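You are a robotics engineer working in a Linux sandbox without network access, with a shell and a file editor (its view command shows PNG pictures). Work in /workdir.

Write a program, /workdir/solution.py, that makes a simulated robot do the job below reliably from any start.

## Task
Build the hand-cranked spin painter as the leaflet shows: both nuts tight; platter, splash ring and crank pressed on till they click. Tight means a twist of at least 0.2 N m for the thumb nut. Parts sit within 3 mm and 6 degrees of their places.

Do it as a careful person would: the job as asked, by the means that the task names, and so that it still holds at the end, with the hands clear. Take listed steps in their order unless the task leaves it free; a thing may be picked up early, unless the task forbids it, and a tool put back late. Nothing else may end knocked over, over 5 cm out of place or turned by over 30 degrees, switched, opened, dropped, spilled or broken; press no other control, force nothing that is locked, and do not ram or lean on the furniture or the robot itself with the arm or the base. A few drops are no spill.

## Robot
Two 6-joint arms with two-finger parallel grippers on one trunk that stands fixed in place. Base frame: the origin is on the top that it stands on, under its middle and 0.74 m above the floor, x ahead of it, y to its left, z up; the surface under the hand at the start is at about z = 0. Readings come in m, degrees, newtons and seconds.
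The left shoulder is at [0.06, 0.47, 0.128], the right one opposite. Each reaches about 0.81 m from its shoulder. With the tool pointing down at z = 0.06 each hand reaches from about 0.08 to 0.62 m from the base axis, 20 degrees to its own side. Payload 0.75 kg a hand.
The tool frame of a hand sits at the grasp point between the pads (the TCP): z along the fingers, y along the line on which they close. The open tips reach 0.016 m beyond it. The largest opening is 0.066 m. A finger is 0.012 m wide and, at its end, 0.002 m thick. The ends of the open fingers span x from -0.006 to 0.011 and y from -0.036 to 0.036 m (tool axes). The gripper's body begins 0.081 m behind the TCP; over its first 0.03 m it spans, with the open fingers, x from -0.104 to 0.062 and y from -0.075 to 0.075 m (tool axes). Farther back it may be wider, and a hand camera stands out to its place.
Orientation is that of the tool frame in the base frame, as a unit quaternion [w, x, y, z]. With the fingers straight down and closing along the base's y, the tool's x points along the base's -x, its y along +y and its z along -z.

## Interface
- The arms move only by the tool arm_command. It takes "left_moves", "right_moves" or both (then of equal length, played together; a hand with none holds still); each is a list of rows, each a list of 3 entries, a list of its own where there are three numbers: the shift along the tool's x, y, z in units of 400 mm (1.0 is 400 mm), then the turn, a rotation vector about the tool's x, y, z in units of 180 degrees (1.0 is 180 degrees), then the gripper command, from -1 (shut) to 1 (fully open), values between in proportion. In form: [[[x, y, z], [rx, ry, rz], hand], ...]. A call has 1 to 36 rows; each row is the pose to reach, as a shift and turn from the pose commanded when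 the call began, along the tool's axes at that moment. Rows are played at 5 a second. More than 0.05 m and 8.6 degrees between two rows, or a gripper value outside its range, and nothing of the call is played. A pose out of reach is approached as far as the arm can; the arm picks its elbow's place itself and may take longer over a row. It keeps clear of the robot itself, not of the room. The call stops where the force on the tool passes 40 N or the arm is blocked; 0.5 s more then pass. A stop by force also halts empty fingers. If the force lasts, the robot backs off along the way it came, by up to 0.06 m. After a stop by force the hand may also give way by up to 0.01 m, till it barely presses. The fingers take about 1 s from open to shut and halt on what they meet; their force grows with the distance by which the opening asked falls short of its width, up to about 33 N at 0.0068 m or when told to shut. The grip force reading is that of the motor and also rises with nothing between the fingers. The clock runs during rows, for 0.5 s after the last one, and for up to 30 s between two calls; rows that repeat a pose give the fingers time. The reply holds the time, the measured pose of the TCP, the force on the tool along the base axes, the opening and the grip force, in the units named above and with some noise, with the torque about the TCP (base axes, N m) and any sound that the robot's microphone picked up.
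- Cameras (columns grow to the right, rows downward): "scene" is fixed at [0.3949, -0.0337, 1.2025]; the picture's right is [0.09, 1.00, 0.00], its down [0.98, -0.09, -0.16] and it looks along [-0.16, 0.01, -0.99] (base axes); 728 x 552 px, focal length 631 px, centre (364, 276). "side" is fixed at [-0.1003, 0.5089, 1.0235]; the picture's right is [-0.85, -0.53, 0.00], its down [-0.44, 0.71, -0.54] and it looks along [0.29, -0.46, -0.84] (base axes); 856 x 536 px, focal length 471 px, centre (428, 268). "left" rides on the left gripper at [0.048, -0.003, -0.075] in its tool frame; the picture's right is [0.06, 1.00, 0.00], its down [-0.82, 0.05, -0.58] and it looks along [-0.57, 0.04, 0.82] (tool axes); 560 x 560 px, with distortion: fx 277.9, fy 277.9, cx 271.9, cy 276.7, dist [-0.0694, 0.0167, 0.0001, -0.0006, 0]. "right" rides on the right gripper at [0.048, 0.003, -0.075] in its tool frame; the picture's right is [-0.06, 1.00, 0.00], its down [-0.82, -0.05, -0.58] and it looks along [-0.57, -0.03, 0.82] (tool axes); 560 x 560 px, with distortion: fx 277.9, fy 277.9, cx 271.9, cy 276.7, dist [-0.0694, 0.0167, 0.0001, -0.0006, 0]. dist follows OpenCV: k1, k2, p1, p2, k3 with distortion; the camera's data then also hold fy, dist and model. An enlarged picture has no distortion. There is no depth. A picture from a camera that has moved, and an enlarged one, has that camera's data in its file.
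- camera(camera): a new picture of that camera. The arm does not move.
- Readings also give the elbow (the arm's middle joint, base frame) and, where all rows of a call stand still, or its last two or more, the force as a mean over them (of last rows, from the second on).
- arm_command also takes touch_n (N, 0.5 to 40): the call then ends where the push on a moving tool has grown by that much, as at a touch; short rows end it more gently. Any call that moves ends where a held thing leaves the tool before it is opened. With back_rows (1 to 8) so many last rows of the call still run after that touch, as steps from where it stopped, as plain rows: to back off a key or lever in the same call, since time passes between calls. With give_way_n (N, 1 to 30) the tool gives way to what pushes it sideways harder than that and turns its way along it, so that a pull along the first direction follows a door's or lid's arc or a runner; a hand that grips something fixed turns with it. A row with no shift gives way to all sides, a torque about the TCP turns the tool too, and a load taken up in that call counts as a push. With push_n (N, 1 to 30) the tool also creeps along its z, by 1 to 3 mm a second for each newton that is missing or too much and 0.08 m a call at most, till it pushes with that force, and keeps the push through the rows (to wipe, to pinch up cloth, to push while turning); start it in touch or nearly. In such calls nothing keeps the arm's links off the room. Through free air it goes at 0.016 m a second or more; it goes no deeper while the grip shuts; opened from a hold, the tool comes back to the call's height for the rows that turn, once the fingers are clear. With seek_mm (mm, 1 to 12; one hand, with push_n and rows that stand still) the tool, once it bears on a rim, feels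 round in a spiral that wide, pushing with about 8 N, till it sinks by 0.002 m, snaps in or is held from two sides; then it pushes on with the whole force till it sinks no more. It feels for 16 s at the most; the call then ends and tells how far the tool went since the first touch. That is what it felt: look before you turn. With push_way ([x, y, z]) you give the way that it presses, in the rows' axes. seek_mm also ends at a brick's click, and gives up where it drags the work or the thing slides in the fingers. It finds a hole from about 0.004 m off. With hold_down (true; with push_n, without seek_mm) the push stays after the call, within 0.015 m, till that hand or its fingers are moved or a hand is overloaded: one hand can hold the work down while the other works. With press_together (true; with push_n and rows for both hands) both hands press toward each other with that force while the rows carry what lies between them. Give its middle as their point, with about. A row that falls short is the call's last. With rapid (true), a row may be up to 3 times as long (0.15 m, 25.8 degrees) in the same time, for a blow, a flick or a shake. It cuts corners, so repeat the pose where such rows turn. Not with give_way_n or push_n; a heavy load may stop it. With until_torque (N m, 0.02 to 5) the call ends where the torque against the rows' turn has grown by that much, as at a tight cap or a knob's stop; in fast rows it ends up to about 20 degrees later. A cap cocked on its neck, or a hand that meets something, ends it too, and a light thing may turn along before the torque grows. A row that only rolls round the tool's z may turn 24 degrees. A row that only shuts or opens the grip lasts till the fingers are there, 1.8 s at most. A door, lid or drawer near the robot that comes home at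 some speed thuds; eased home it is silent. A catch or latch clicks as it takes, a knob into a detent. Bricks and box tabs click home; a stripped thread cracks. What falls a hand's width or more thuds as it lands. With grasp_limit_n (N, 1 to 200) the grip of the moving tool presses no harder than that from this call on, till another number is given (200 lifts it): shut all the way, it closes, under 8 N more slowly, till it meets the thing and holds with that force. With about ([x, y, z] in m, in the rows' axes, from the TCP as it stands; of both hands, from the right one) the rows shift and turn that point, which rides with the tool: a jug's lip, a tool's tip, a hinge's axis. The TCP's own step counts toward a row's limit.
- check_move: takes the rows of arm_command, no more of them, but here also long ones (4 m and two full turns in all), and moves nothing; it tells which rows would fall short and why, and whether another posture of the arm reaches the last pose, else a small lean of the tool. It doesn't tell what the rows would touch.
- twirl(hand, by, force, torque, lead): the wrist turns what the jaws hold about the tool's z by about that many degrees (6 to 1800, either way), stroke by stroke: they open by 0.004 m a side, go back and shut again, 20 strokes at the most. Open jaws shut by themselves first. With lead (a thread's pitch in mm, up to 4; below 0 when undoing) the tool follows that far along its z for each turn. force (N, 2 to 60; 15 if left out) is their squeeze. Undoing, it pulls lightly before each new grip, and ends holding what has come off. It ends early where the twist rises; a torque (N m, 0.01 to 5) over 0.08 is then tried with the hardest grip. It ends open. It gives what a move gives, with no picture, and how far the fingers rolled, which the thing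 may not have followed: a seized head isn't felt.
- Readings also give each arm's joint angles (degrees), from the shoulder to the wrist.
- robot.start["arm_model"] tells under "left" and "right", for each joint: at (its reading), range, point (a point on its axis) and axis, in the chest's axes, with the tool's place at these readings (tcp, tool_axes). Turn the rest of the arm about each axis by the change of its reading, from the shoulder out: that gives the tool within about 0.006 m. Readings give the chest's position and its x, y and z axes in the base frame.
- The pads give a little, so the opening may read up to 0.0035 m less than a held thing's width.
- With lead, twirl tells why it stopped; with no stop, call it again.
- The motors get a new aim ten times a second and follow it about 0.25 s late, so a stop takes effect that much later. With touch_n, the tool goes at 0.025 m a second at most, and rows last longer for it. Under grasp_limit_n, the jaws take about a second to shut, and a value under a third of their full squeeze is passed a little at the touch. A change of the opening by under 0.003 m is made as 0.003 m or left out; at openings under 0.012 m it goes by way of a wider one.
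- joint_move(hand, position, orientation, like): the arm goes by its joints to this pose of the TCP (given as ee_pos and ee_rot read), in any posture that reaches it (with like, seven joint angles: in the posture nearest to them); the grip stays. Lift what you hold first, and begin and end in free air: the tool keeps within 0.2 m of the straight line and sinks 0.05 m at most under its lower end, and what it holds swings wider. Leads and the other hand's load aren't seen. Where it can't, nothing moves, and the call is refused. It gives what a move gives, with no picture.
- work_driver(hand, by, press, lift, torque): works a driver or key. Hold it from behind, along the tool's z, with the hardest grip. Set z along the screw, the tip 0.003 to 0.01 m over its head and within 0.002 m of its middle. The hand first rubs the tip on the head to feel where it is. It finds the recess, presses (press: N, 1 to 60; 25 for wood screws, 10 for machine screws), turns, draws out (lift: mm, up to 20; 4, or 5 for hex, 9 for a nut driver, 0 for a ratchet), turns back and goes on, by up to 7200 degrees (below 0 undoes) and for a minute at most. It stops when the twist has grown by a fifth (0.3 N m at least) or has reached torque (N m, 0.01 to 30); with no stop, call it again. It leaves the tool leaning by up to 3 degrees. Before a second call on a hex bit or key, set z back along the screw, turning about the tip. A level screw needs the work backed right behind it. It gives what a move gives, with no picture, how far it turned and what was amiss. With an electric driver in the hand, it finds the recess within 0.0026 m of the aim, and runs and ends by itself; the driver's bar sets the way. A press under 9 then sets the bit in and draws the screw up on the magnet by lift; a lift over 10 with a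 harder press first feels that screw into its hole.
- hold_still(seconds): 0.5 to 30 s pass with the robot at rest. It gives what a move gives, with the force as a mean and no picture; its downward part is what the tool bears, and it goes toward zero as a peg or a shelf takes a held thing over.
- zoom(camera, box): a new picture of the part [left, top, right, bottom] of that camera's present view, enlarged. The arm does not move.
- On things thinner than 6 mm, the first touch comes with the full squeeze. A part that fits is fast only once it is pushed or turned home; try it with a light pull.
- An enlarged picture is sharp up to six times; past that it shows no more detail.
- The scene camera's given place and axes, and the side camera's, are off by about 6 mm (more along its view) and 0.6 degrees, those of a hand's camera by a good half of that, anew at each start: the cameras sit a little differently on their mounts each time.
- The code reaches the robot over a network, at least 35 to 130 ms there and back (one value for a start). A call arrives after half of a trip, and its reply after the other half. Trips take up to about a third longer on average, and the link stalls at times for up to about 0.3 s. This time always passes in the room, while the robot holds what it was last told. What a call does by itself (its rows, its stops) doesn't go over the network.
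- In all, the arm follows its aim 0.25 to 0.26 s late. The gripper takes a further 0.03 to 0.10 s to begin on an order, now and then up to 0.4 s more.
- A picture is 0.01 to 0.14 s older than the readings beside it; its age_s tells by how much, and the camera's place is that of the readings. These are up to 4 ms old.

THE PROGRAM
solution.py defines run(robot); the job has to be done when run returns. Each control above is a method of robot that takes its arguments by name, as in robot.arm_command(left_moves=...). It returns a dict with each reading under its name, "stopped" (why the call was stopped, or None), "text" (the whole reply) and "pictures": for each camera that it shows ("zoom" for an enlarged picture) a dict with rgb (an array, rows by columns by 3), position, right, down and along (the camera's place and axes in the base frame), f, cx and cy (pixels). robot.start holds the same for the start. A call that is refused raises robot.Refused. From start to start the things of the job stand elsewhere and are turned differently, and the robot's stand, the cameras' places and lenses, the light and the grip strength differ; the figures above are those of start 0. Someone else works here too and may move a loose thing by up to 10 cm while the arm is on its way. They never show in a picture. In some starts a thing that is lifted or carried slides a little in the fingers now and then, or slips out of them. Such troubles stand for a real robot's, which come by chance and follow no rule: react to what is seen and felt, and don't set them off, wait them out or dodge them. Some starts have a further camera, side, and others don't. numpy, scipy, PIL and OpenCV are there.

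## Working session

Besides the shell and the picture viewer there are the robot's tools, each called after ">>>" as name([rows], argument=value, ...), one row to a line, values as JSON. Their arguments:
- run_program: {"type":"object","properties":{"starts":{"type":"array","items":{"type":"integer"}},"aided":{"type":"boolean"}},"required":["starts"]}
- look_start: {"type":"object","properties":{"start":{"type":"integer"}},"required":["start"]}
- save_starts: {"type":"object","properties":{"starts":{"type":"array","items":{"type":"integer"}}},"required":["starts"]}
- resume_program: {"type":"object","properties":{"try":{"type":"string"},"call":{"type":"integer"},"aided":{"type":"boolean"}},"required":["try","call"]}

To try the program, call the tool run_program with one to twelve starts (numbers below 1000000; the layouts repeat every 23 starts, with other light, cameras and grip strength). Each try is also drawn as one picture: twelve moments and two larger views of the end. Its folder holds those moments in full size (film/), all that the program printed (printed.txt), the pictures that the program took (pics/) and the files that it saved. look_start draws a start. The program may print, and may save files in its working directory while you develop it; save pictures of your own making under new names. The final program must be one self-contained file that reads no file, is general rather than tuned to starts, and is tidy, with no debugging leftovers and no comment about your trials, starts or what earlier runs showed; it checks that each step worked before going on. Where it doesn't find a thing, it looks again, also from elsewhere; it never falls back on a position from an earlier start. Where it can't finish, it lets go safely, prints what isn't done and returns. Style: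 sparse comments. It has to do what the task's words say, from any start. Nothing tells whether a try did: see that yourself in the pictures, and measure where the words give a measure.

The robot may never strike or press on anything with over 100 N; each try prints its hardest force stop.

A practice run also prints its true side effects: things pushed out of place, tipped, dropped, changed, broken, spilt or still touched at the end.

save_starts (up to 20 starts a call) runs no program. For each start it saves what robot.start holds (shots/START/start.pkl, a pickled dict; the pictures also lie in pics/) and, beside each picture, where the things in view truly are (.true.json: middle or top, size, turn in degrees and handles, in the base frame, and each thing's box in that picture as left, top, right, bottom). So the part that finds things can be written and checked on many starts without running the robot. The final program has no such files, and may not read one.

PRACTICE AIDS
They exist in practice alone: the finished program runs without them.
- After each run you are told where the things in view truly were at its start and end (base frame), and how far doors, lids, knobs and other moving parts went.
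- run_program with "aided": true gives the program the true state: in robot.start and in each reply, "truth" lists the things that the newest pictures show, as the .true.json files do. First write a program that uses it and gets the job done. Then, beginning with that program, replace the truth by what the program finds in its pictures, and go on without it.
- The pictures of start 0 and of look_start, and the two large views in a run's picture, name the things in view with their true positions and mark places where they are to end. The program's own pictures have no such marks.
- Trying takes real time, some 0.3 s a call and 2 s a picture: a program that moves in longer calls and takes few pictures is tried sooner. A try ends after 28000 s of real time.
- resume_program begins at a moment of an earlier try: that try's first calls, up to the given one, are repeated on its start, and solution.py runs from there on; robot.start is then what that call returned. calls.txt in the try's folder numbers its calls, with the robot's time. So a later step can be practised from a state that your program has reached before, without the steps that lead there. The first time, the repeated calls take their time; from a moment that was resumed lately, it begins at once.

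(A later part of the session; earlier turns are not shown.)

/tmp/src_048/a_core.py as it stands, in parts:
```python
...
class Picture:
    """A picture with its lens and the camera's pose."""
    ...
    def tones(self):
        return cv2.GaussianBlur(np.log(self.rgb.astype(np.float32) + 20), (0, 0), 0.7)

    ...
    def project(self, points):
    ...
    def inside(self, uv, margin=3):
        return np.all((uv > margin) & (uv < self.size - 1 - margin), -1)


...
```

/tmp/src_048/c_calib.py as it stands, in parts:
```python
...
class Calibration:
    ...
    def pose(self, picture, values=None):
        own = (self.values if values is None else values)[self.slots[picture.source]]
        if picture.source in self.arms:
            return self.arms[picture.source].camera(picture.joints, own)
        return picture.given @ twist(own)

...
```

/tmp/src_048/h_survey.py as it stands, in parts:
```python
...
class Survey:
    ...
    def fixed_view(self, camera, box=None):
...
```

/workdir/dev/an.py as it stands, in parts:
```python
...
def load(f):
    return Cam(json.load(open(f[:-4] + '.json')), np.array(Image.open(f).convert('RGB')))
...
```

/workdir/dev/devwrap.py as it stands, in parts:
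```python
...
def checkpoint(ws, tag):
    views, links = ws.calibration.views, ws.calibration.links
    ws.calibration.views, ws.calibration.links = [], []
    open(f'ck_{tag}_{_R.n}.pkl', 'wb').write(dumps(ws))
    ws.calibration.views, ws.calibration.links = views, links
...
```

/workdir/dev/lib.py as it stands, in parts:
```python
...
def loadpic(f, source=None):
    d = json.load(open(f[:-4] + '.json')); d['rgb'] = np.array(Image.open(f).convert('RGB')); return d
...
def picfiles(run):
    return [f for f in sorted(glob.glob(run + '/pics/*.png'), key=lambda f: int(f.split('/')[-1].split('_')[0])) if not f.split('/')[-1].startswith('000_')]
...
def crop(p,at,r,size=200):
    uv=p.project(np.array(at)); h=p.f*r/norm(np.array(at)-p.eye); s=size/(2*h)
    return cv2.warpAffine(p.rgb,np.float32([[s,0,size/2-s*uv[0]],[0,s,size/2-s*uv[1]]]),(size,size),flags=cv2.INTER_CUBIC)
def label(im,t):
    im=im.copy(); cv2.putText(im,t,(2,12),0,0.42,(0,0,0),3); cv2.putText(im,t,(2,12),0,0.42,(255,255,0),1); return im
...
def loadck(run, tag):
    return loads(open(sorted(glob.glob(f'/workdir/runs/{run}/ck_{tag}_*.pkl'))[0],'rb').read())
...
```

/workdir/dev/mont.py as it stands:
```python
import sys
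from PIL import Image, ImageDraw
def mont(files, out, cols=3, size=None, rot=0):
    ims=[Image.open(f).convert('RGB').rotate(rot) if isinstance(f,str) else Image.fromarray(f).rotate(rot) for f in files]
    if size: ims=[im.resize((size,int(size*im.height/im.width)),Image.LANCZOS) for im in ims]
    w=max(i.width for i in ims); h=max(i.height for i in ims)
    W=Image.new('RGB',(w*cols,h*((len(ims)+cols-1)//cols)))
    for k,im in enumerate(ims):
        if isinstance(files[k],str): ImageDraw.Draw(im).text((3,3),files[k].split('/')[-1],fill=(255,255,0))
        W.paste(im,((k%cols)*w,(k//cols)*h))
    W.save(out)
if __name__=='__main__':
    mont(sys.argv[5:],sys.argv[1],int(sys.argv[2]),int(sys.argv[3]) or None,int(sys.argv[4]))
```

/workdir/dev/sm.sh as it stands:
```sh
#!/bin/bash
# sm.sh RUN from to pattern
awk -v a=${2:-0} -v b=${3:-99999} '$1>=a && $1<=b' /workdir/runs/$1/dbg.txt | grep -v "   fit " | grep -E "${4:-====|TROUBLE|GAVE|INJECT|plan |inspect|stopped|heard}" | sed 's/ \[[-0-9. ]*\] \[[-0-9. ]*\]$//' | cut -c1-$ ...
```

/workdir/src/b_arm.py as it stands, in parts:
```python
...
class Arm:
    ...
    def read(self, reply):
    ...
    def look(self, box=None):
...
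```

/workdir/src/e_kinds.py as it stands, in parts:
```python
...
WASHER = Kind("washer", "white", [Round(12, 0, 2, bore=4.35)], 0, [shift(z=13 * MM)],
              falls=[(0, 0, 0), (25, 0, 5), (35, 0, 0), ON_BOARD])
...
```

>>> run_program(starts=[32,33,34,46,47,49])

```text
start 32: the program ran to its end; ended at 839 s after 848 calls; force stops 0; side effects: none; picture: runs/049_start32/film.png
truly, at the start (base frame, m): spinner base middle [0.298, -0.056, 0.038], turned -93.0 degrees; axle collar middle [0.095, -0.285, 0.004], turned -24.0 degrees; axle collar middle [0.432, -0.29, 0.004], turned -60.0 degrees; axle collar middle [0.296, -0.544, 0.004], turned 125.0 degrees; large gear middle [0.471, -0.404, 0.026], turned -92.0 degrees; medium gear middle [0.061, -0.12, 0.013], turned 102.0 degrees; small gear middle [0.372, -0.443, 0.03], turned -154.0 degrees; bridge plate middle [0.414, -0.068, 0.02], turned -90.0 degrees; long spacer middle [0.366, -0.322, 0.018], turned 143.0 degrees; washer middle [0.474, -0.16, 0.014], turned -89.0 degrees; long spacer middle [0.426, -0.545, 0.018], turned -67.0 degrees; washer middle [0.474, -0.212, 0.014], turned -89.0 degrees; splash tub middle [0.355, 0.199, 0.028], turned -3.0 degrees; small blank canvas middle [0.322, 0.341, 0.009], turned -144.0 degrees; thumb nut middle [0.182, 0.029, 0.007], turned 49.0 degrees; thumb nut middle [0.47, -0.003, 0.007], turned -1.0 degrees
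truly, at the end (base frame, m): spinner base middle [0.299, -0.055, 0.038], turned -93.0 degrees; axle collar middle [0.296, -0.122, 0.022], turned -114.0 degrees; axle collar middle [0.3, -0.041, 0.022], turned -33.0 degrees; axle collar middle [0.303, 0.004, 0.022], turned -162.0 degrees; large gear middle [0.471, -0.404, 0.026], turned -92.0 degrees; medium gear middle [0.246, -0.039, 0.031], turned 80.0 degrees; small gear middle [0.303, 0.004, 0.056], turned -63.0 degrees; bridge plate middle [0.414, -0.068, 0.02], turned -90.0 degrees; long spacer middle [0.366, -0.322, 0.018], turned 143.0 degrees; washer middle [0.474, -0.16, 0.014], turned -89.0 degrees; long spacer middle [0.426, -0.545, 0.018], turned -67.0 degrees; washer middle [0.474, -0.212, 0.014], turned -89.0 degrees; splash tub middle [0.355, 0.199, 0.028], turned -3.0 degrees; small blank canvas middle [0.322, 0.341, 0.009], turned -144.0 degrees; thumb nut middle [0.182, 0.029, 0.007], turned 49.0 degrees; thumb nut middle [0.47, -0.003, 0.007], turned -1.0 degrees
axle collar: the part slipped out of the fingers
medium gear: the part slipped out of the fingers
medium gear: the medium gear is not found
medium gear: the medium gear is not found
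medium gear: the medium gear is not found
medium gear: the medium gear is not found
medium gear: the medium gear is not found
GAVE UP 4
4 e} could not be fitted")
<run_path>.Failed: the medium gear could not be fitted

start 33: the program ran to its end; ended at 986 s after 1010 calls; force stops 0; side effects: none; picture: runs/049_start33/film.png
truly, at the start (base frame, m): spinner base middle [0.189, 0.01, 0.038], turned -92.0 degrees; axle collar middle [0.358, 0.042, 0.004], turned 95.0 degrees; axle collar middle [-0.01, -0.311, 0.004], turned -70.0 degrees; axle collar middle [0.202, -0.273, 0.004], turned -163.0 degrees; large gear middle [0.248, -0.419, 0.026], turned -8.0 degrees; medium gear middle [0.429, -0.328, 0.013], turned 41.0 degrees; small gear middle [0.38, -0.153, 0.03], turned 25.0 degrees; bridge plate middle [0.304, -0.007, 0.02], turned -91.0 degrees; long spacer middle [0.17, -0.22, 0.018], turned -68.0 degrees; washer middle [0.386, -0.042, 0.014], turned -88.0 degrees; long spacer middle [-0.061, -0.24, 0.018], turned 116.0 degrees; washer middle [0.388, -0.094, 0.014], turned -88.0 degrees; splash tub middle [0.187, 0.265, 0.028], turned -87.0 degrees; small blank canvas middle [0.275, 0.446, 0.009], turned -105.0 degrees; thumb nut middle [0.015, 0.074, 0.007], turned -95.0 degrees; thumb nut middle [0.383, 0.158, 0.007], turned -109.0 degrees
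truly, at the end (base frame, m): spinner base middle [0.185, 0.011, 0.038], turned -92.0 degrees; axle collar middle [0.182, -0.055, 0.022], turned 44.0 degrees; axle collar middle [0.185, 0.024, 0.022], turned -89.0 degrees; large gear middle [0.248, -0.419, 0.026], turned -8.0 degrees; medium gear middle [0.404, -0.175, 0.021], turned 66.0 degrees; small gear middle [0.187, 0.07, 0.056], turned 57.0 degrees; bridge plate middle [0.304, -0.007, 0.021], turned -91.0 degrees; long spacer middle [0.17, -0.22, 0.018], turned -68.0 degrees; washer middle [0.386, -0.042, 0.014], turned -88.0 degrees; long spacer middle [-0.061, -0.24, 0.018], turned 116.0 degrees; washer middle [0.388, -0.094, 0.014], turned -88.0 degrees; splash tub middle [0.187, 0.265, 0.028], turned -87.0 degrees; small blank canvas middle [0.275, 0.446, 0.009], turned -105.0 degrees; thumb nut middle [0.015, 0.074, 0.007], turned -95.0 degrees; thumb nut middle [0.383, 0.158, 0.007], turned -109.0 degrees; platter middle [0.039, 0.312, 0.013], turned -44.0 degrees
axle collar: the part slipped out of the fingers
axle collar: the hand met something on its way down
medium gear: the part slipped out of the fingers
medium gear: the medium gear was not where it had been seen
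medium gear: the medium gear was not where it had been seen
medium gear: the medium gear was not where it had been seen
medium gear: the medium gear was not where it had been seen
medium gear: the medium gear was not where it had been seen
GAVE UP 4
4 e} could not be fitted")
<run_path>.Failed: the medium gear could not be fitted

start 34: the program ran to its end; ended at 1687 s after 1490 calls; force stops 0; side effects: none; picture: runs/049_start34/film.png
truly, at the start (base frame, m): spinner base middle [0.293, 0.002, 0.038], turned -85.0 degrees; axle collar middle [0.132, -0.023, 0.004], turned -166.0 degrees; axle collar middle [0.293, -0.45, 0.004], turned 138.0 degrees; axle collar middle [0.424, -0.401, 0.004], turned 165.0 degrees; large gear middle [0.428, -0.276, 0.026], turned 176.0 degrees; medium gear middle [0.176, -0.25, 0.013], turned -180.0 degrees; small gear middle [0.659, -0.233, 0.03], turned 9.0 degrees; bridge plate middle [0.418, 0.011, 0.02], turned -90.0 degrees; long spacer middle [0.318, -0.377, 0.018], turned 42.0 degrees; washer middle [0.481, -0.052, 0.014], turned -84.0 degrees; long spacer middle [0.486, -0.476, 0.018], turned 106.0 degrees; washer middle [0.486, -0.104, 0.014], turned -84.0 degrees; splash tub middle [0.217, 0.29, 0.028], turned -67.0 degrees; small blank canvas middle [0.239, 0.554, 0.009], turned 179.0 degrees; thumb nut middle [0.499, 0.071, 0.007], turned -55.0 degrees; thumb nut middle [0.525, 0.399, 0.007], turned -11.0 degrees
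truly, at the end (base frame, m): spinner base middle [0.291, 0.005, 0.038], turned -87.0 degrees; axle collar middle [0.288, 0.064, 0.022], turned -133.0 degrees; axle collar middle [0.295, -0.062, 0.022], turned 125.0 degrees; axle collar middle [0.29, 0.019, 0.022], turned -180.0 degrees; large gear middle [0.295, -0.062, 0.052], turned -139.0 degrees; medium gear middle [0.29, 0.019, 0.039], turned 176.0 degrees; bridge plate middle [0.291, 0.005, 0.061], turned -87.0 degrees; long spacer middle [0.282, 0.15, 0.035], turned 59.0 degrees; washer middle [0.282, 0.15, 0.062], turned -45.0 degrees; long spacer middle [0.3, -0.14, 0.035], turned 72.0 degrees; washer middle [0.3, -0.14, 0.062], turned -50.0 degrees; splash tub middle [0.287, 0.064, 0.089], turned -35.0 degrees; small blank canvas middle [0.287, 0.064, 0.1], turned 93.0 degrees; thumb nut middle [0.3, -0.139, 0.069], turned -60.0 degrees; thumb nut middle [0.283, 0.15, 0.069], turned 16.0 degrees; platter middle [0.288, 0.064, 0.089], turned -177.0 degrees
axle collar: the axle collar was not where it had been seen
axle collar: the part slipped out of the fingers
long spacer: the part slipped out of the fingers
long spacer: the part slipped out of the fingers
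washer: the part slipped out of the fingers
thumb nut: the part slipped out of the fingers
platter: the part slipped out of the fingers
splash ring: the splash ring has left the fingers
done 1686.1 3345

start 46: the program ran to its end; ended at 885 s after 945 calls; force stops 0; side effects: none; picture: runs/049_start46/film.png
truly, at the start (base frame, m): spinner base middle [0.251, 0.03, 0.038], turned -91.0 degrees; axle collar middle [0.311, -0.302, 0.004], turned -151.0 degrees; axle collar middle [0.07, -0.038, 0.004], turned 64.0 degrees; axle collar middle [0.166, -0.306, 0.004], turned 166.0 degrees; large gear middle [0.402, -0.424, 0.026], turned -46.0 degrees; medium gear middle [0.0, -0.155, 0.013], turned 2.0 degrees; small gear middle [0.18, -0.247, 0.03], turned 178.0 degrees; bridge plate middle [0.36, 0.02, 0.02], turned -90.0 degrees; long spacer middle [0.109, -0.153, 0.018], turned 59.0 degrees; washer middle [0.425, -0.066, 0.014], turned -85.0 degrees; long spacer middle [0.285, -0.439, 0.018], turned 59.0 degrees; washer middle [0.43, -0.118, 0.014], turned -85.0 degrees; splash tub middle [0.283, 0.274, 0.028], turned -90.0 degrees; small blank canvas middle [0.057, 0.279, 0.009], turned -160.0 degrees; thumb nut middle [0.426, -0.181, 0.007], turned 162.0 degrees; thumb nut middle [0.438, 0.118, 0.007], turned 62.0 degrees
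truly, at the end (base frame, m): spinner base middle [0.251, 0.028, 0.038], turned -91.0 degrees; axle collar middle [0.249, -0.039, 0.022], turned 98.0 degrees; large gear middle [0.326, -0.16, 0.041], turned -5.0 degrees; medium gear middle [0.25, 0.041, 0.039], turned -24.0 degrees; small gear middle [0.251, 0.087, 0.056], turned -121.0 degrees; bridge plate middle [0.36, 0.02, 0.021], turned -90.0 degrees; long spacer middle [0.109, -0.153, 0.018], turned 59.0 degrees; washer middle [0.425, -0.066, 0.014], turned -85.0 degrees; long spacer middle [0.285, -0.439, 0.018], turned 59.0 degrees; washer middle [0.43, -0.118, 0.014], turned -85.0 degrees; splash tub middle [0.283, 0.274, 0.028], turned -90.0 degrees; small blank canvas middle [0.057, 0.279, 0.009], turned -160.0 degrees; thumb nut middle [0.426, -0.181, 0.007], turned 162.0 degrees; thumb nut middle [0.438, 0.118, 0.007], turned 62.0 degrees; platter middle [0.275, 0.48, 0.013], turned 42.0 degrees; splash ring middle [0.542, 0.325, 0.012], turned 160.0 degrees
axle collar: the part slipped out of the fingers
large gear: the part slipped out of the fingers
large gear: the large gear is not found
large gear: the large gear is not found
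large gear: the large gear was not where it had been seen
large gear: the large gear is not found
large gear: the large gear is not found
GAVE UP 5
5 me} could not be fitted")
<run_path>.Failed: the large gear could not be fitted

start 47: the program ran to its end; ended at 2382 s after 1979 calls; force stops 0; side effects: none; picture: runs/049_start47/film.png
truly, at the start (base frame, m): spinner base middle [0.304, 0.041, 0.038], turned -91.0 degrees; axle collar middle [0.163, -0.239, 0.004], turned 23.0 degrees; axle collar middle [0.256, -0.245, 0.004], turned -104.0 degrees; axle collar middle [0.105, -0.321, 0.004], turned 96.0 degrees; large gear middle [0.373, -0.226, 0.026], turned -90.0 degrees; medium gear middle [0.446, -0.415, 0.013], turned 97.0 degrees; small gear middle [0.221, -0.163, 0.03], turned 21.0 degrees; bridge plate middle [0.411, 0.012, 0.02], turned -89.0 degrees; long spacer middle [0.126, -0.062, 0.018], turned 134.0 degrees; washer middle [0.492, 0.01, 0.014], turned -86.0 degrees; long spacer middle [0.28, -0.475, 0.018], turned 134.0 degrees; washer middle [0.496, -0.041, 0.014], turned -86.0 degrees; splash tub middle [0.272, 0.311, 0.028], turned -90.0 degrees; small blank canvas middle [0.142, 0.104, 0.009], turned 60.0 degrees; thumb nut middle [0.48, 0.084, 0.007], turned -100.0 degrees; thumb nut middle [0.162, 0.036, 0.007], turned -52.0 degrees
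truly, at the end (base frame, m): 
axle collar: the part slipped out of the fingers
axle collar: the part slipped out of the fingers
large gear: the large gear has left the fingers
long spacer: the part slipped out of the fingers
long spacer: a pose is out of reach
bridge plate: the part slipped out of the fingers
bridge plate: the hand met something on its way down
bridge plate: the hand met something on its way down
bridge plate: the hand met something on its way down
thumb nut: the thumb nut lies otherwise than it had seemed
thumb nut: the part slipped out of the fingers
thumb nut: the thumb nut was not where it had been seen
thumb nut: the thumb nut was not where it had been seen
thumb nut: the thumb nut was not where it had been seen
thumb nut: the thumb nut was not where it had been seen
GAVE UP 12
platter: the part slipped out of the fingers
platter: the platter is not found
platter: the platter is not found
platter: the platter is not found
platter: the platter is not found
platter: the platter is not found
GAVE UP 14
15                   ^^^^^^
AttributeError: 'NoneType' object has no attribute 'T'

start 49: the program ran to its end; ended at 1671 s after 1668 calls; force stops 0; side effects: none; picture: runs/049_start49/film.png
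truly, at the start (base frame, m): spinner base middle [0.286, -0.021, 0.038], turned -86.0 degrees; axle collar middle [0.095, -0.028, 0.004], turned -151.0 degrees; axle collar middle [0.048, -0.274, 0.004], turned 37.0 degrees; axle collar middle [0.424, -0.422, 0.004], turned 44.0 degrees; large gear middle [0.464, -0.244, 0.026], turned 6.0 degrees; medium gear middle [0.203, -0.428, 0.013], turned -153.0 degrees; small gear middle [0.316, -0.323, 0.03], turned -19.0 degrees; bridge plate middle [0.414, 0.018, 0.02], turned -95.0 degrees; long spacer middle [0.252, -0.271, 0.018], turned 84.0 degrees; washer middle [0.503, -0.095, 0.014], turned -101.0 degrees; long spacer middle [0.345, -0.252, 0.018], turned 56.0 degrees; washer middle [0.493, -0.146, 0.014], turned -101.0 degrees; splash tub middle [0.25, 0.232, 0.028], turned -90.0 degrees; small blank canvas middle [0.398, 0.429, 0.009], turned 12.0 degrees; thumb nut middle [0.573, 0.355, 0.007], turned 76.0 degrees; thumb nut middle [0.155, 0.103, 0.007], turned -72.0 degrees
truly, at the end (base frame, m): spinner base middle [0.286, -0.021, 0.038], turned -86.0 degrees; large gear middle [0.291, -0.088, 0.052], turned 22.0 degrees; medium gear middle [0.285, -0.008, 0.039], turned -124.0 degrees; small gear middle [0.283, 0.037, 0.056], turned 93.0 degrees; bridge plate middle [0.286, -0.021, 0.061], turned -86.0 degrees; long spacer middle [0.296, -0.166, 0.036], turned 7.0 degrees; washer middle [0.296, 0.104, 0.062], turned -33.0 degrees; long spacer middle [0.277, 0.123, 0.035], turned 104.0 degrees; washer middle [0.277, 0.123, 0.062], turned 26.0 degrees; splash tub middle [0.25, 0.232, 0.028], turned -90.0 degrees; small blank canvas middle [0.398, 0.429, 0.009], turned 12.0 degrees; thumb nut middle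 [0.573, 0.355, 0.007], turned 76.0 degrees; thumb nut middle [0.277, 0.124, 0.069], turned -138.0 degrees; platter middle [0.278, 0.453, 0.013], turned -34.0 degrees; splash ring middle [0.41, 0.305, 0.012], turned 6.0 degrees; crank middle [0.589, -0.308, 0.01], turned -63.0 degrees
axle collar: the part slipped out of the fingers
long spacer: the part slipped out of the fingers
washer: the part slipped out of the fingers
washer: the washer lies otherwise than it had seemed
washer: the part slipped out of the fingers
washer: no hand can bring the washer
washer: no hand can bring the washer
washer: no hand can bring the washer
washer: no hand can bring the washer
washer: no hand can bring the washer
washer: no hand can bring the washer
GAVE UP 10
12  p.fitted], key=lambda p: p.score)
ValueError: max() iterable argument is empty
```

```bash
cd /workdir; for s in 32 33 46 47 49 34; do echo "-- $s"; grep -h "INJECT\|GAVE" runs/049_start$s/dbg.txt | cut -c1-130; done; cat > /tmp/v2.py <<'E'
import sys; sys.path.insert(0,'/workdir/dev')
from lib import *
ims=[]
for s,at,call in ((32,(0.246,-0.039,0.03),None),(33,(0.404,-0.175,0.02),None),(46,(0.326,-0.16,0.04),None),(49,(0.296,0.104,0.06),None)):
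    fs=[f for f in picfiles(f'runs/049_start{s}')]
    best=None
    for f in fs[-150:]:
        d=json.load(open(f[:-4]+'.json')); 
        if d['position'][2]>1.1 or d['position'][2]<0.9: continue
        p=Picture(loadpic(f),'x'); uv=p.project(np.array(at))
        if p.inside(uv,60) and (best is None or p.f>=best.f): best=p
    if best is None:
      for f in fs[-150:]:
        d=json.load(open(f[:-4]+'.json')); 
        if d['position'][2]<0.9: continue
        p=Picture(loadpic(f),'x'); uv=p.project(np.array(at))
        if p.inside(uv,60) and (best is None or p.f>=best.f): best=p
    ims.append(label(crop(best,at,0.1,400),str(s)))
mont(ims,'v/f.png',4)
E
python /tmp/v2.py
```

```text
-- 32
   0 INJECT plan {10: 10, 7: 17, 4: 13, 5: 2, 12: 18, 17: 6, 2: 6} ['scene', 'right', 'left']
 210 INJECT slip axle collar [164.9 -190.9 107.5 | -7.6 tilt 0.2] 0.0
 354 INJECT slip medium gear [299.8 -44.6 68.5 | -27.0 tilt 0.3] 0.0
 847 GAVE UP
-- 33
   0 INJECT plan {6: 12, 12: 7, 15: 7, 4: 12, 1: 20, 7: 3, 8: 3} ['scene', 'right', 'left', 'side']
 171 INJECT slip axle collar [188.1 25.5 51.7 | -78.1 tilt 0.5] 0.0
 471 INJECT slip medium gear [356.6 -111.1 112.0 | 41.3 tilt 0.4] 0.0
1008 GAVE UP
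-- 46
   0 INJECT plan {9: 7, 11: 8, 12: 6, 5: 17, 16: 15, 10: 9, 2: 20} ['scene', 'right', 'left', 'side']
 217 INJECT slip axle collar [245.0 -38.2 50.1 | 29.9 tilt 0.4] 0.0
 345 INJECT slip large gear [258.7 -76.9 121.8 | 49.9 tilt 0.1] 0.0
 944 GAVE UP
-- 47
   0 INJECT plan {8: 7, 14: 21, 2: 18, 12: 14, 0: 19, 7: 9, 5: 3} ['scene', 'right', 'left']
  81 INJECT slip axle collar [304.3 102.8 78.2 | 30.1 tilt 1.0] 0.0
 199 INJECT slip axle collar [304.8 -26.0 86.1 | -16.2 tilt 0.3] 0.0
 403 INJECT slip large gear [377.8 -221.7 62.2 | 0.4 tilt 1.6] 0.0
 531 INJECT slip long spacer [358.0 -341.3 116.2 | 25.1 tilt 0.2] 0.0
 718 INJECT slip bridge plate [303.5 41.1 100.2 | -90.6 tilt 0.6] 0.0
1174 INJECT flipped [110.8 30.4 13.3 | -165.0 tilt 180.0]
1207 INJECT slip thumb nut [210.8 -71.5 118.1 | 107.0 tilt 134.3] 0.0
1420 GAVE UP
1489 INJECT slip platter [302.0 102.2 99.8 | 0.4 tilt 0.4] 0.0
1978 GAVE UP
-- 49
   0 INJECT plan {17: 18, 10: 6, 16: 15, 12: 16, 9: 11, 0: 20, 6: 21} ['scene', 'right', 'left', 'side']
 175 INJECT slip axle collar [304.2 25.2 84.7 | 90.0 tilt 0.6] 0.0
 485 INJECT slip long spacer [76.2 88.4 25.1 | 91.0 tilt 0.1] 0.0
 735 INJECT slip washer [328.7 95.4 114.0 | 39.7 tilt 0.1] 0.0
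1520 GAVE UP
-- 34
   0 INJECT plan {7: 8, 1: 14, 11: 18, 16: 3, 6: 10, 9: 20, 14: 6} ['scene', 'right', 'left']
 211 INJECT slip axle collar [394.3 -103.6 94.8 | 54.8 tilt 0.1] 0.0
 559 INJECT slip long spacer [355.2 -204.8 122.7 | 9.7 tilt 0.4] 0.0
 665 INJECT slip long spacer [467.0 -355.8 98.3 | 19.9 tilt 0.8] 0.0
 839 INJECT slip washer [281.0 148.1 82.9 | 35.1 tilt 1.2] 0.0
 913 INJECT slip thumb nut [283.8 144.1 88.7 | 63.9 tilt 0.1] 0.0
1013 INJECT flip failed the thumb nut lies otherwise than it had seemed
1225 INJECT slip platter [393.8 368.3 95.5 | 67.3 tilt 0.8] 0.0
1349 INJECT slip splash ring [457.2 278.3 32.3 | -0.2 tilt 1.7] 0.0
```

View /workdir/v/f.png

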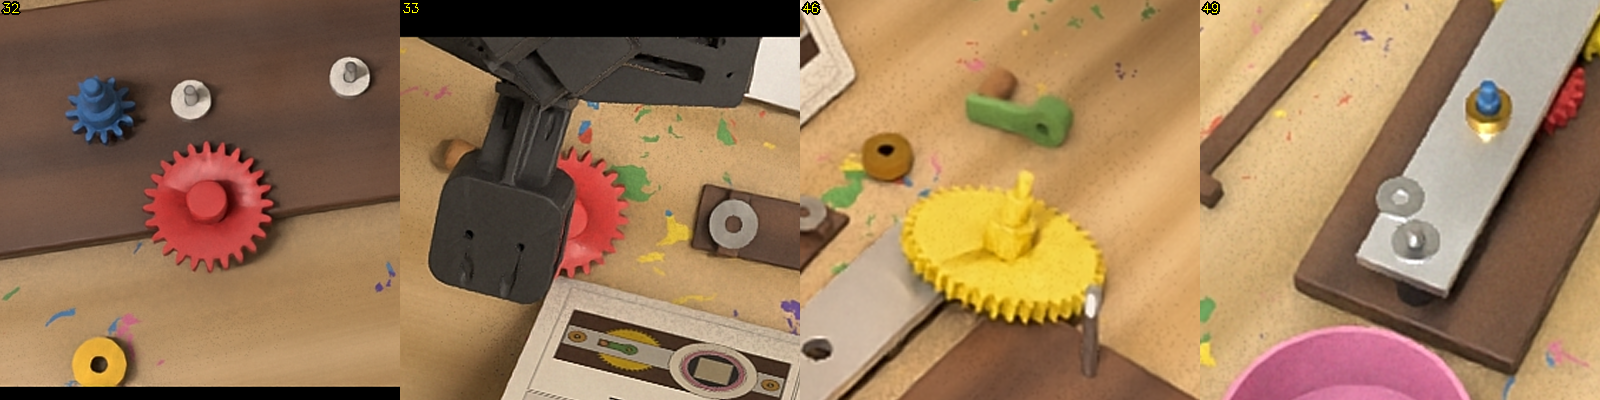

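View /workdir/runs/049_start47/film.png

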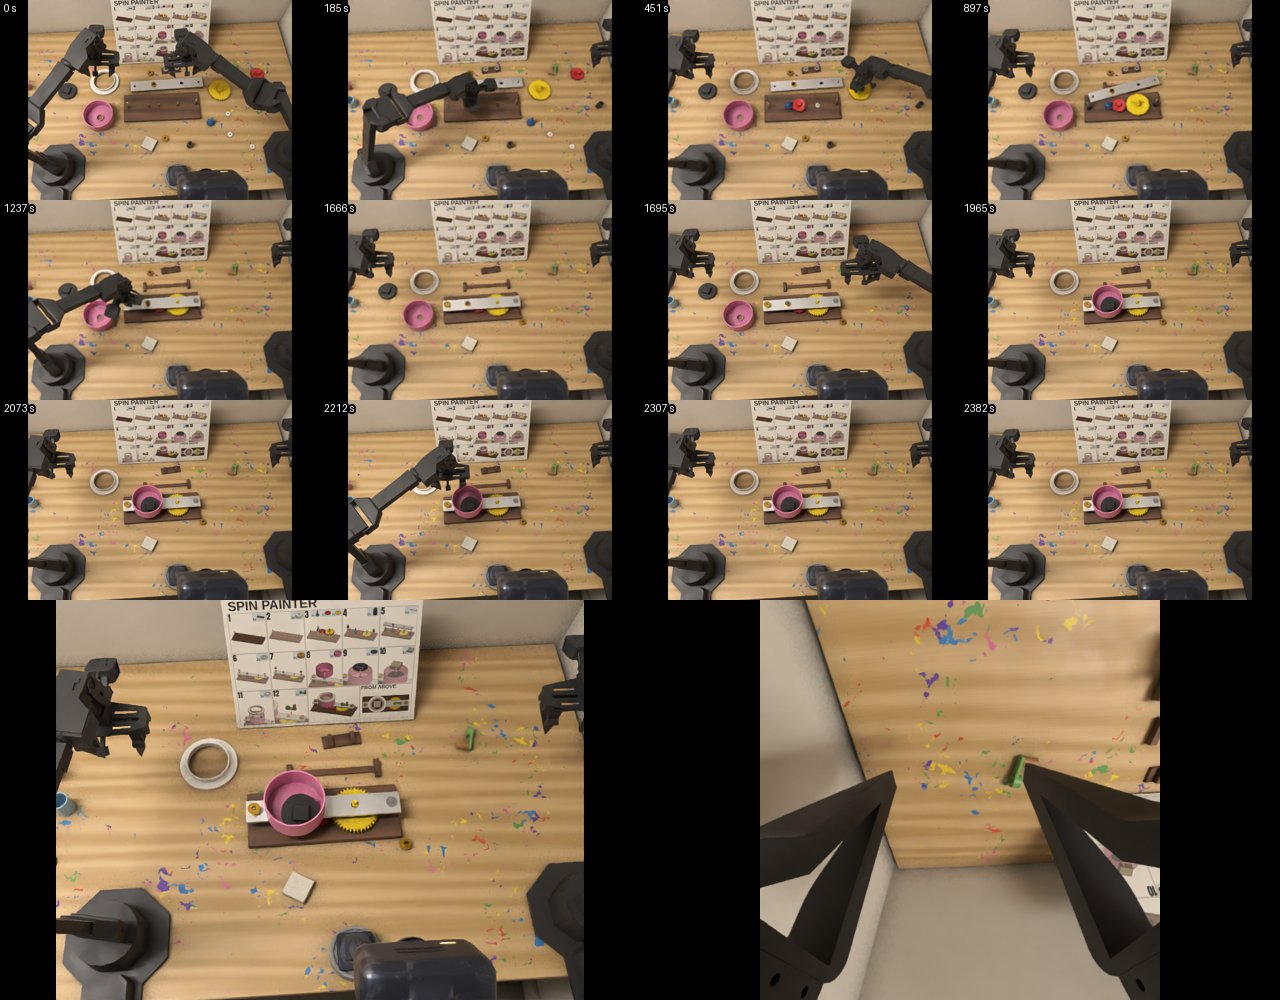

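```bash
cd /workdir; dev/sm.sh 049_start47 715 900 "====|TROUBLE|GAVE|INJECT|plan |inspect|check|grasp" 150; dev/sm.sh 049_start47 1100 1425 "====|TROUBLE|GAVE|INJECT|plan |inspect|check|grasp" 150;  dev/sm.sh 049_start34 1000 1100 "====|TROUBLE|GAVE|INJECT|plan |inspect|check|grasp" 150
```

```text
 718 INJECT slip bridge plate [303.5 41.1 100.2 | -90.6 tilt 0.6] 0.0
 718 TROUBLE the part slipped out of the fingers 
 736 check bridge plate (-0.11 1.23 -3.84 | 3.41 -0.14 -0.01) 0.30 0.00 excess 5.9
 740 check bridge plate (0.03 0.04 28.07 | -0.29 0.50 14.72) 0.29 0.06 excess 28.9
 744 check bridge plate (0.26 0.18 -4.38 | 2.65 0.14 -1.00) 0.25 0.00 excess 3.2
 744 plan bridge plate [389.9 25.8 12.0 | -76.5 tilt 0.0] direct left 3.3 1.3 2.0
 748 inspect bridge plate [389.4 25.1 12.0 | -76.1 tilt 0.0] 0.57 0.94 0.57 31
 753 TROUBLE the hand met something on its way down 
 770 check bridge plate (-0.07 0.03 30.98 | -1.63 0.76 14.27) 0.27 0.00 excess 35.7
 774 check bridge plate (0.15 0.17 -4.83 | 3.20 0.26 -0.95) 0.23 0.00 excess 4.4
 777 check bridge plate (-0.12 -1.18 -8.13 | -1.42 -0.18 7.01) 0.21 0.14 excess -4.0
 777 plan bridge plate [389.9 25.9 12.0 | -76.5 tilt 0.0] direct left 3.8 1.3 2.4
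 781 inspect bridge plate [388.9 24.9 12.0 | -76.0 tilt 0.0] 0.66 0.94 0.66 31
 787 TROUBLE the hand met something on its way down 
 804 check bridge plate (0.03 0.86 -7.56 | -3.78 0.34 -15.09) 0.18 0.17 excess 3.3
 807 check bridge plate (1.07 -0.07 -2.07 | 5.55 0.22 -1.19) 0.33 0.05 excess 13.8
 811 check bridge plate (0.13 -0.04 28.01 | -0.11 0.10 14.55) 0.29 0.06 excess 28.3
 811 plan bridge plate [390.0 25.9 12.0 | -76.5 tilt 0.0] direct left 7.1 3.3 3.8
 816 inspect bridge plate [389.2 24.3 12.0 | -76.1 tilt 0.0] 0.64 0.94 0.64 31
 824 TROUBLE the hand met something on its way down 
 841 check bridge plate (1.21 1.11 -0.07 | 3.04 0.28 -0.57) 0.29 0.00 excess 8.7
 844 check bridge plate (-0.19 -0.36 -7.61 | -3.19 -0.15 -0.08) 0.27 0.05 excess 1.5
 848 check bridge plate (-0.08 0.01 29.96 | -1.47 0.24 14.48) 0.26 0.06 excess 34.2
 848 plan bridge plate [389.9 25.8 12.0 | -76.5 tilt 0.0] direct left 7.9 4.1 3.9
 853 inspect bridge plate [389.5 25.4 16.7 | -75.9 tilt 0.0] 0.58 0.44 0.39 31
 861 grasp width 0.048 0.048 31.9
 887 check bridge plate (0.18 0.05 0.02 | 0.09 0.32 -0.05) 0.82 1.00 excess 0.4
 887 ==== seat 9 washer real 1740 clock 1018.1
 887 plan washer [492.5 12.7 13.0 | 0.0 tilt 0.0] direct left 7.5 3.7 3.9
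 892 inspect washer [492.7 12.2 13.0 | 0.0 tilt 0.0] 0.83 1.00 0.83 1
 898 grasp width 0.0223 0.024 32.7
1122 check thumb nut (-0.01 -0.57 -0.15 | 0.00 0.00 -5.39) 0.80 1.00 excess -0.1
1125 inspect thumb nut [481.0 85.1 0.5 | 4.9 tilt 0.0] 0.81 0.54 0.60 1
1135 grasp width 0.0239 0.026000000000000002 33.0
1152 inspect thumb nut [80.0 -87.6 13.1 | 134.8 tilt 90.0] 0.67 0.92 0.67 1
1159 grasp width 0.0239 0.026000000000000002 32.6
1174 INJECT flipped [110.8 30.4 13.3 | -165.0 tilt 180.0]
1174 ==== seat 12 thumb nut real 2498 clock 1393.7
1174 plan thumb nut [110.8 30.4 0.0 | 0.0 tilt 0.0] direct right 1.7 0.0 1.6
1179 inspect thumb nut [110.4 32.1 13.3 | 132.7 tilt 180.0] 0.79 0.58 0.41 35
1179 TROUBLE the thumb nut lies otherwise than it had seemed 
1192 plan thumb nut [110.4 32.1 13.3 | 132.7 tilt 180.0] relay [350.0 -225.0 13.1 | -180.0 tilt 90.0] right 38.8 11.7 7.4
1194 inspect thumb nut [112.0 31.3 13.3 | 132.7 tilt 180.0] 0.63 0.29 0.63 35
1202 grasp width 0.0239 0.026000000000000002 33.3
1207 INJECT slip thumb nut [210.8 -71.5 118.1 | 107.0 tilt 134.3] 0.0
1207 TROUBLE the part slipped out of the fingers 
1222 plan thumb nut [226.0 -129.6 13.3 | 168.9 tilt 180.0] relay [80.0 165.0 13.1 | 126.7 tilt 90.0] left 39.7 12.3 7.4
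1224 inspect thumb nut [224.0 -129.4 -0.0 | 29.0 tilt 0.0] 0.40 0.58 0.47 35
1224 TROUBLE the thumb nut was not where it had been seen 
1237 plan thumb nut [225.9 -129.7 13.3 | -160.6 tilt 180.0] relay [170.0 -105.0 13.1 | 90.0 tilt 90.0] right 39.7 12.6 7.5
1239 inspect thumb nut [225.1 -130.3 12.7 | -69.5 tilt 180.0] 0.67 0.17 0.49 35
1239 TROUBLE the thumb nut was not where it had been seen 
1327 plan thumb nut [226.0 -129.6 13.3 | 171.9 tilt 180.0] relay [170.0 -105.0 13.1 | -90.0 tilt 90.0] right 40.8 13.7 7.4
1329 inspect thumb nut [225.1 -130.8 12.2 | 170.3 tilt 180.0] 0.66 0.17 0.49 35
1329 TROUBLE the thumb nut was not where it had been seen 
1417 plan thumb nut [226.0 -129.6 13.3 | -128.0 tilt 180.0] relay [80.0 165.0 13.1 | -36.7 tilt 90.0] left 41.4 13.9 7.4
1420 inspect thumb nut [223.0 -129.1 0.0 | -0.0 tilt 0.0] 0.34 0.58 0.43 35
1420 TROUBLE the thumb nut was not where it had been seen 
1420 GAVE UP
1422 ==== seat 13 splash tub real 3131 clock 1782.8
1422 plan splash tub [271.3 312.8 0.0 | 0.0 tilt 0.0] direct left 0.1 0.0 0.1
1010 check thumb nut (-0.06 0.64 0.26 | 0.00 0.00 -2.65) 0.77 0.67 excess 0.3
1013 inspect thumb nut [497.3 70.3 -0.5 | 20.1 tilt 0.0] 0.80 0.58 0.27 35
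1013 INJECT flip failed the thumb nut lies otherwise than it had seemed
1025 ==== seat 12 thumb nut real 2189 clock 1123.0
1025 plan thumb nut [497.3 70.3 -0.5 | 20.1 tilt 0.0] relay [80.0 90.0 -0.0 | 15.0 tilt 0.0] left 3.7 1.5 0.7
1027 inspect thumb nut [497.5 69.5 -0.5 | 20.2 tilt 0.0] 0.73 0.96 0.73 35
1034 grasp width 0.0248 0.026000000000000002 33.1
1045 plan thumb nut [79.5 89.0 -0.0 | -165.0 tilt 0.0] direct right 1.6 0.0 1.6
1051 inspect thumb nut [79.2 88.8 -0.0 | -164.2 tilt 0.0] 0.70 0.58 0.70 35
1062 grasp width 0.0259 0.026000000000000002 32.9
1080 check thumb nut (0.73 0.11 7.34 | 0.00 0.00 -0.07) 0.85 1.00 excess 7.3
```

```bash
cd /workdir; cat >> dev/lib.py <<'E'
def shots(run, ws, first, last):
    """The pictures of these calls, posed with the calibration of a checkpoint."""
    d='/workdir/runs/'+run; log=pickle.load(open(d+'/log.pkl','rb'))[1]; files=picfiles(d)
    total=sum(n in('camera','zoom') for n,_,_ in log); fs=iter(files[len(files)-total:]); out=[]
    class R:
        def camera(s,camera): return {'pictures':{camera:s.data}}
        def zoom(s,camera,box): return {'pictures':{'zoom':s.data}}
    rb=ws.robot=R()
    for a in ws.arms.values(): a.robot=rb
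    for i,(name,kw,r) in enumerate(log[:last]):
        if name in('camera','zoom'):
            f=next(fs)
            if i+1<first: continue
            rb.data=loadpic(f); c=kw['camera']
            if c in ws.arms: p=ws.arms[c].look(kw.get('box')); p.table=ws.tones[c]
            else: p=ws.fixed_view(c,kw.get('box'))
            p.call=i+1; out.append(p)
        elif i+1>first-30:
            for a in ws.arms.values():
                if a.side+'_ee_pos' in r: a.read(r)
    return out
E
ls runs/049_start33/ck_g* runs/049_start47/ck_g*; for s in 32 33 46; do dev/sm.sh 049_start$s 340 1100 "TROUBLE|INJECT|plan |inspect|find_work" 130 | tail -14 | head -9; echo; done;  dev/sm.sh 049_start47 1489 1700 "TROUBLE|INJECT|plan |inspect|find_work|check" 130; dev/sm.sh 049_start49 735 1000 "TROUBLE|INJECT|plan |inspect|find_work|check|===" 130 | head -30
```

```text
runs/049_start33/ck_g4_1010.pkl
runs/049_start47/ck_g12_1422.pkl
runs/049_start47/ck_g14_1979.pkl
 343 inspect medium gear [60.2 -119.4 0.0 | -3.6 tilt 0.0] 0.79 0.90 0.79 1
 354 INJECT slip medium gear [299.8 -44.6 68.5 | -27.0 tilt 0.3] 0.0
 354 TROUBLE the part slipped out of the fingers 
 359 find_work (0.10 0.40 0.00 | 0.00 0.00 0.01) 0.61 0.61
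 454 TROUBLE the medium gear is not found 
 456 find_work (0.01 0.11 0.00 | 0.00 0.00 0.09) 0.60 0.60
 553 TROUBLE the medium gear is not found 
 555 find_work (-0.21 -0.73 0.00 | 0.00 0.00 -0.06) 0.62 0.62
 652 TROUBLE the medium gear is not found 

 633 inspect medium gear [400.3 -171.0 0.0 | -1.1 tilt 0.0] 0.28 0.73 0.16 2
 633 TROUBLE the medium gear was not where it had been seen 
 636 find_work (-0.46 -0.39 0.00 | 0.00 0.00 0.06) 0.62 0.62
 751 plan medium gear [402.3 -175.6 0.0 | 7.2 tilt 0.0] direct right 2.2 1.6 0.6
 757 inspect medium gear [406.3 -174.9 0.0 | 0.8 tilt 0.0] 0.23 0.98 0.23 2
 757 TROUBLE the medium gear was not where it had been seen 
 760 find_work (-0.70 -0.16 0.00 | 0.00 0.00 -0.06) 0.64 0.64
 877 plan medium gear [402.2 -175.7 0.0 | 7.2 tilt 0.0] direct right 2.7 1.6 1.1
 883 inspect medium gear [401.3 -174.8 0.0 | 6.2 tilt 0.0] 0.22 0.73 0.22 2

 345 INJECT slip large gear [258.7 -76.9 121.8 | 49.9 tilt 0.1] 0.0
 345 TROUBLE the part slipped out of the fingers 
 350 find_work (-0.34 0.34 0.00 | 0.00 0.00 0.07) 0.59 0.59
 465 TROUBLE the large gear is not found 
 467 find_work (-0.21 0.04 0.00 | 0.00 0.00 -0.03) 0.59 0.59
 583 TROUBLE the large gear is not found 
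 585 find_work (-0.18 0.67 0.00 | 0.00 0.00 -0.05) 0.59 0.59
 702 plan large gear [323.3 -151.2 0.0 | 5.0 tilt 0.0] direct right 1.2 0.8 0.4
 708 inspect large gear [324.0 -152.5 0.0 | 5.0 tilt 0.0] 0.27 0.88 0.27 2

1489 INJECT slip platter [302.0 102.2 99.8 | 0.4 tilt 0.4] 0.0
1489 TROUBLE the part slipped out of the fingers 
1494 find_work (-0.05 -0.15 0.00 | 0.00 0.00 0.13) 0.73 0.73
1507 check platter (-0.03 -1.07 2.48 | 2.78 -2.71 -2.51) 0.21 0.88 excess 5.1
1510 check platter (-0.01 2.04 0.12 | -2.93 -0.50 -23.63) 0.15 0.79 excess 2.1
1513 check platter (-1.00 -0.92 10.10 | 6.13 1.26 -24.49) 0.17 0.90 excess 14.3
1589 TROUBLE the platter is not found 
1591 find_work (0.71 0.15 0.00 | 0.00 0.00 -0.11) 0.74 0.74
1604 check platter (1.09 -2.10 5.06 | -0.05 -0.10 15.22) 0.21 0.83 excess 5.1
1607 check platter (-0.07 1.01 -2.23 | -0.19 -0.02 -2.12) 0.22 0.90 excess -2.1
1610 check platter (-0.86 -2.09 5.07 | -0.30 2.75 -4.14) 0.18 0.83 excess 7.0
1686 TROUBLE the platter is not found 
1688 find_work (-0.05 -0.19 0.00 | 0.00 0.00 -0.12) 0.73 0.73
 735 INJECT slip washer [328.7 95.4 114.0 | 39.7 tilt 0.1] 0.0
 735 TROUBLE the part slipped out of the fingers 
 740 find_work (-0.41 -0.39 0.00 | 0.00 0.00 -0.03) 0.67 0.67
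 758 check washer (0.53 1.01 8.33 | 0.00 0.00 0.00) 0.10 0.92 excess 8.3
 761 check washer (-0.23 -0.67 1.01 | 0.00 0.00 -0.00) 0.18 1.00 excess 1.0
 764 check washer (0.57 0.92 9.13 | 0.00 0.00 -0.00) 0.10 0.96 excess 9.1
 764 plan washer [370.1 38.3 6.9 | 18.7 tilt 35.0] direct left 5.4 1.1 4.4
 769 inspect washer [369.6 38.2 0.0 | 48.0 tilt 0.0] 0.79 1.00 0.20 40
 769 TROUBLE the washer lies otherwise than it had seemed 
 772 find_work (0.36 0.40 0.00 | 0.00 0.00 0.01) 0.67 0.67
 790 check washer (-0.93 0.43 1.29 | 0.00 0.00 -0.00) 0.26 1.00 excess 1.3
 793 check washer (-0.76 1.25 11.44 | 0.00 0.00 0.00) 0.25 1.00 excess 11.4
 796 check washer (-1.20 -1.16 11.83 | 0.00 0.00 -0.00) 0.29 1.00 excess 11.8
 796 plan washer [369.6 38.2 0.0 | 48.0 tilt 0.0] direct left 5.5 0.0 5.5
 801 inspect washer [369.3 38.2 0.0 | 48.0 tilt 0.0] 0.68 1.00 0.68 40
 815 TROUBLE the part slipped out of the fingers 
 820 find_work (0.95 0.53 0.00 | 0.00 0.00 0.10) 0.67 0.67
 838 check washer (-0.02 0.05 -0.83 | 0.00 0.00 -0.00) 0.22 0.95 excess -0.8
 841 check washer (-0.65 0.42 0.04 | 0.00 0.00 -0.00) 0.21 1.00 excess 0.0
 844 check washer (-0.42 -0.97 2.00 | 0.00 0.00 -0.00) 0.18 1.00 excess 2.0
 844 plan washer [489.6 -146.7 13.0 | 0.0 tilt 0.0] direct right 9.0 3.4 5.7
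 850 inspect washer [489.9 -146.9 13.0 | 0.0 tilt 0.0] 0.78 1.00 0.78 40
 894 check washer (-0.29 -0.35 -0.24 | 0.00 0.00 0.00) 0.59 1.00 excess -0.2
 894 ==== seat 10 washer real 1774 clock 968.8
 985 TROUBLE no hand can bring the washer 
 987 find_work (-0.40 -0.73 0.00 | 0.00 0.00 -0.04) 0.63 0.63
```

```bash
cd /workdir; dev/sm.sh 049_start49 801 816 "." 170; dev/sm.sh 049_start49 894 990 "TROUBLE|plan|inspect" 170; python - <<'E'
import sys; sys.path.insert(0,'/workdir/dev')
from lib import *
ws=loadck('049_start49','g10')
for p in ws.room.parts:
    if p.kind is WASHER: print(pose(p.T),p.fitted,round(p.score,2))
E
```

```text
 801 inspect washer [369.3 38.2 0.0 | 48.0 tilt 0.0] 0.68 1.00 0.68 40
 802    approach
 803    approach
 804    approach
 805    approach
 806    approach
 807    approach
 808    approach
 809    approach
 810    approach
 811 grasp width 0.0213 0.024 33.3
 814 feel washer (-5.64 -0.63 -0.15 | 0.06 -0.38 -0.00) 0.74 width 0.0213
 814    carry (-103.88 89.94 75.31 | -0.31 -0.60 75.87)
 815    [arm_command] stopped in row 13 (left hand): the held thing left the tool; the commanded pose is now the measured one
 815 TROUBLE the part slipped out of the fingers 
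 985 TROUBLE no hand can bring the washer 
[271.4 124.2 61.0 | -85.8 tilt 0.0] True 0.89
[667.9 -234.8 6.9 | 48.3 tilt 35.0] False 0.43
```

```bash
cd /workdir; awk '$1>=796 && $1<=815' runs/049_start49/dbg.txt | grep -v "fit .*inspect" | cut -c1-210; grep -h -A3 "grasp width" runs/04[5-9]*/dbg.txt | grep " feel washer" | grep -v "   fit" | awk '{print $4}' | tr -d '(' | sort -n | awk '{printf "%s ",$1}'; echo; for r in runs/0[34]*; do grep -H -A14 "inspect washer \[[-0-9. ]* -\?0\.[0-9] |" $r/dbg.txt 2>/dev/null | grep -E " feel washer" | grep -v "   fit"| head -3 | cut -c1-140; done
```

```text
 796       fit 450 spot pic 295 (0.00 -0.24 -0.75 | 0.00 0.00 -0.00) 0.21
 796       fit 451 spot pic 295 (-1.12 -0.92 -0.52 | 0.00 0.00 -0.00) 0.27
 796       fit 452 spot pic 295 (-1.20 -1.16 -4.17 | 0.00 0.00 -0.00) 0.29
 796 check washer (-1.20 -1.16 11.83 | 0.00 0.00 -0.00) 0.29 1.00 excess 11.8
 796 plan washer [369.6 38.2 0.0 | 48.0 tilt 0.0] direct left 5.5 0.0 5.5 [-55.  43.  65.   1.  70. -43.] [ -59.   14.  101.    1.   63. -123.]
 798       fit 453 track pic 296 (-0.38 -0.10 0.00 | 0.00 0.00 -0.15) 0.77
 799       fit 454 sight pic 297 (-0.08 -0.59 0.00 | 0.00 0.00 -0.00) 0.61
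 799 sight (-0.08 -0.59 0.00 | 0.00 0.00 -0.00) 0.61
 801 inspect washer [369.3 38.2 0.0 | 48.0 tilt 0.0] 0.68 1.00 0.68 40
 802    approach [ 0.82 -4.94 19.94] [-4.2  6.6 -0.2]
 803    approach [-0.07 -3.98 12.73] [ 3.7 -5.2  1. ]
 804    approach [-0.21 -2.02  7.57] [ 3.3 -5.4  0.1]
 805    approach [ 0.49 -0.16  5.04] [ 3.4 -4.8 -1. ]
 806    approach [0.3  0.06 2.55] [ 3.3 -4.7 -0.6]
 807    approach [-0.08  0.17  1.75] [ 2.7 -5.   5.8]
 808    approach [-0.09  0.27  1.77] [-4.6  5.3  7.4]
 809    approach [-0.09  0.27  1.77] [-8.4 11.5  7.5]
 810    approach [-0.08  0.17  1.75] [-7.9 10.8 10.9]
 811 grasp width 0.0213 0.024 33.3
 814       fit 496 feel pic 299 (-2.12 -0.72 -2.01 | 0.28 -0.23 -0.00) 0.09
 814       fit 497 feel pic 299 (5.40 -1.75 0.13 | -0.13 -0.36 -0.00) 0.74
 814 feel washer (-5.64 -0.63 -0.15 | 0.06 -0.38 -0.00) 0.74 width 0.0213
 814    carry (-103.88 89.94 75.31 | -0.31 -0.60 75.87)
 815    [arm_command] stopped in row 13 (left hand): the held thing left the tool; the commanded pose is now the measured one
 815 TROUBLE the part slipped out of the fingers 
-5.64 -2.06 -1.98 -1.76 -1.39 -1.34 -1.24 -1.16 -1.09 -0.95 -0.84 -0.83 -0.76 -0.49 -0.29 -0.28 -0.26 -0.17 -0.12 -0.06 -0.01 0.05 0.25 0.30 0.30 0.31 0.37 0.49 0.55 0.56 0.66 0.80 0.87 0.90 1.09 1.36 1.36 1.61 1.71 1.79 1.87 
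runs/043_start7/dbg.txt-1049 feel washer (-0.12 -0.66 -0.80 | 0.45 -0.20 -0.00) 0.77 width 0.0225
runs/043_start7/dbg.txt-1051 feel washer (-0.12 0.01 0.26 | -0.11 -0.30 -0.00) 0.73 width 0.0225
runs/049_start49/dbg.txt- 814 feel washer (-5.64 -0.63 -0.15 | 0.06 -0.38 -0.00) 0.74 width 0.0213
```

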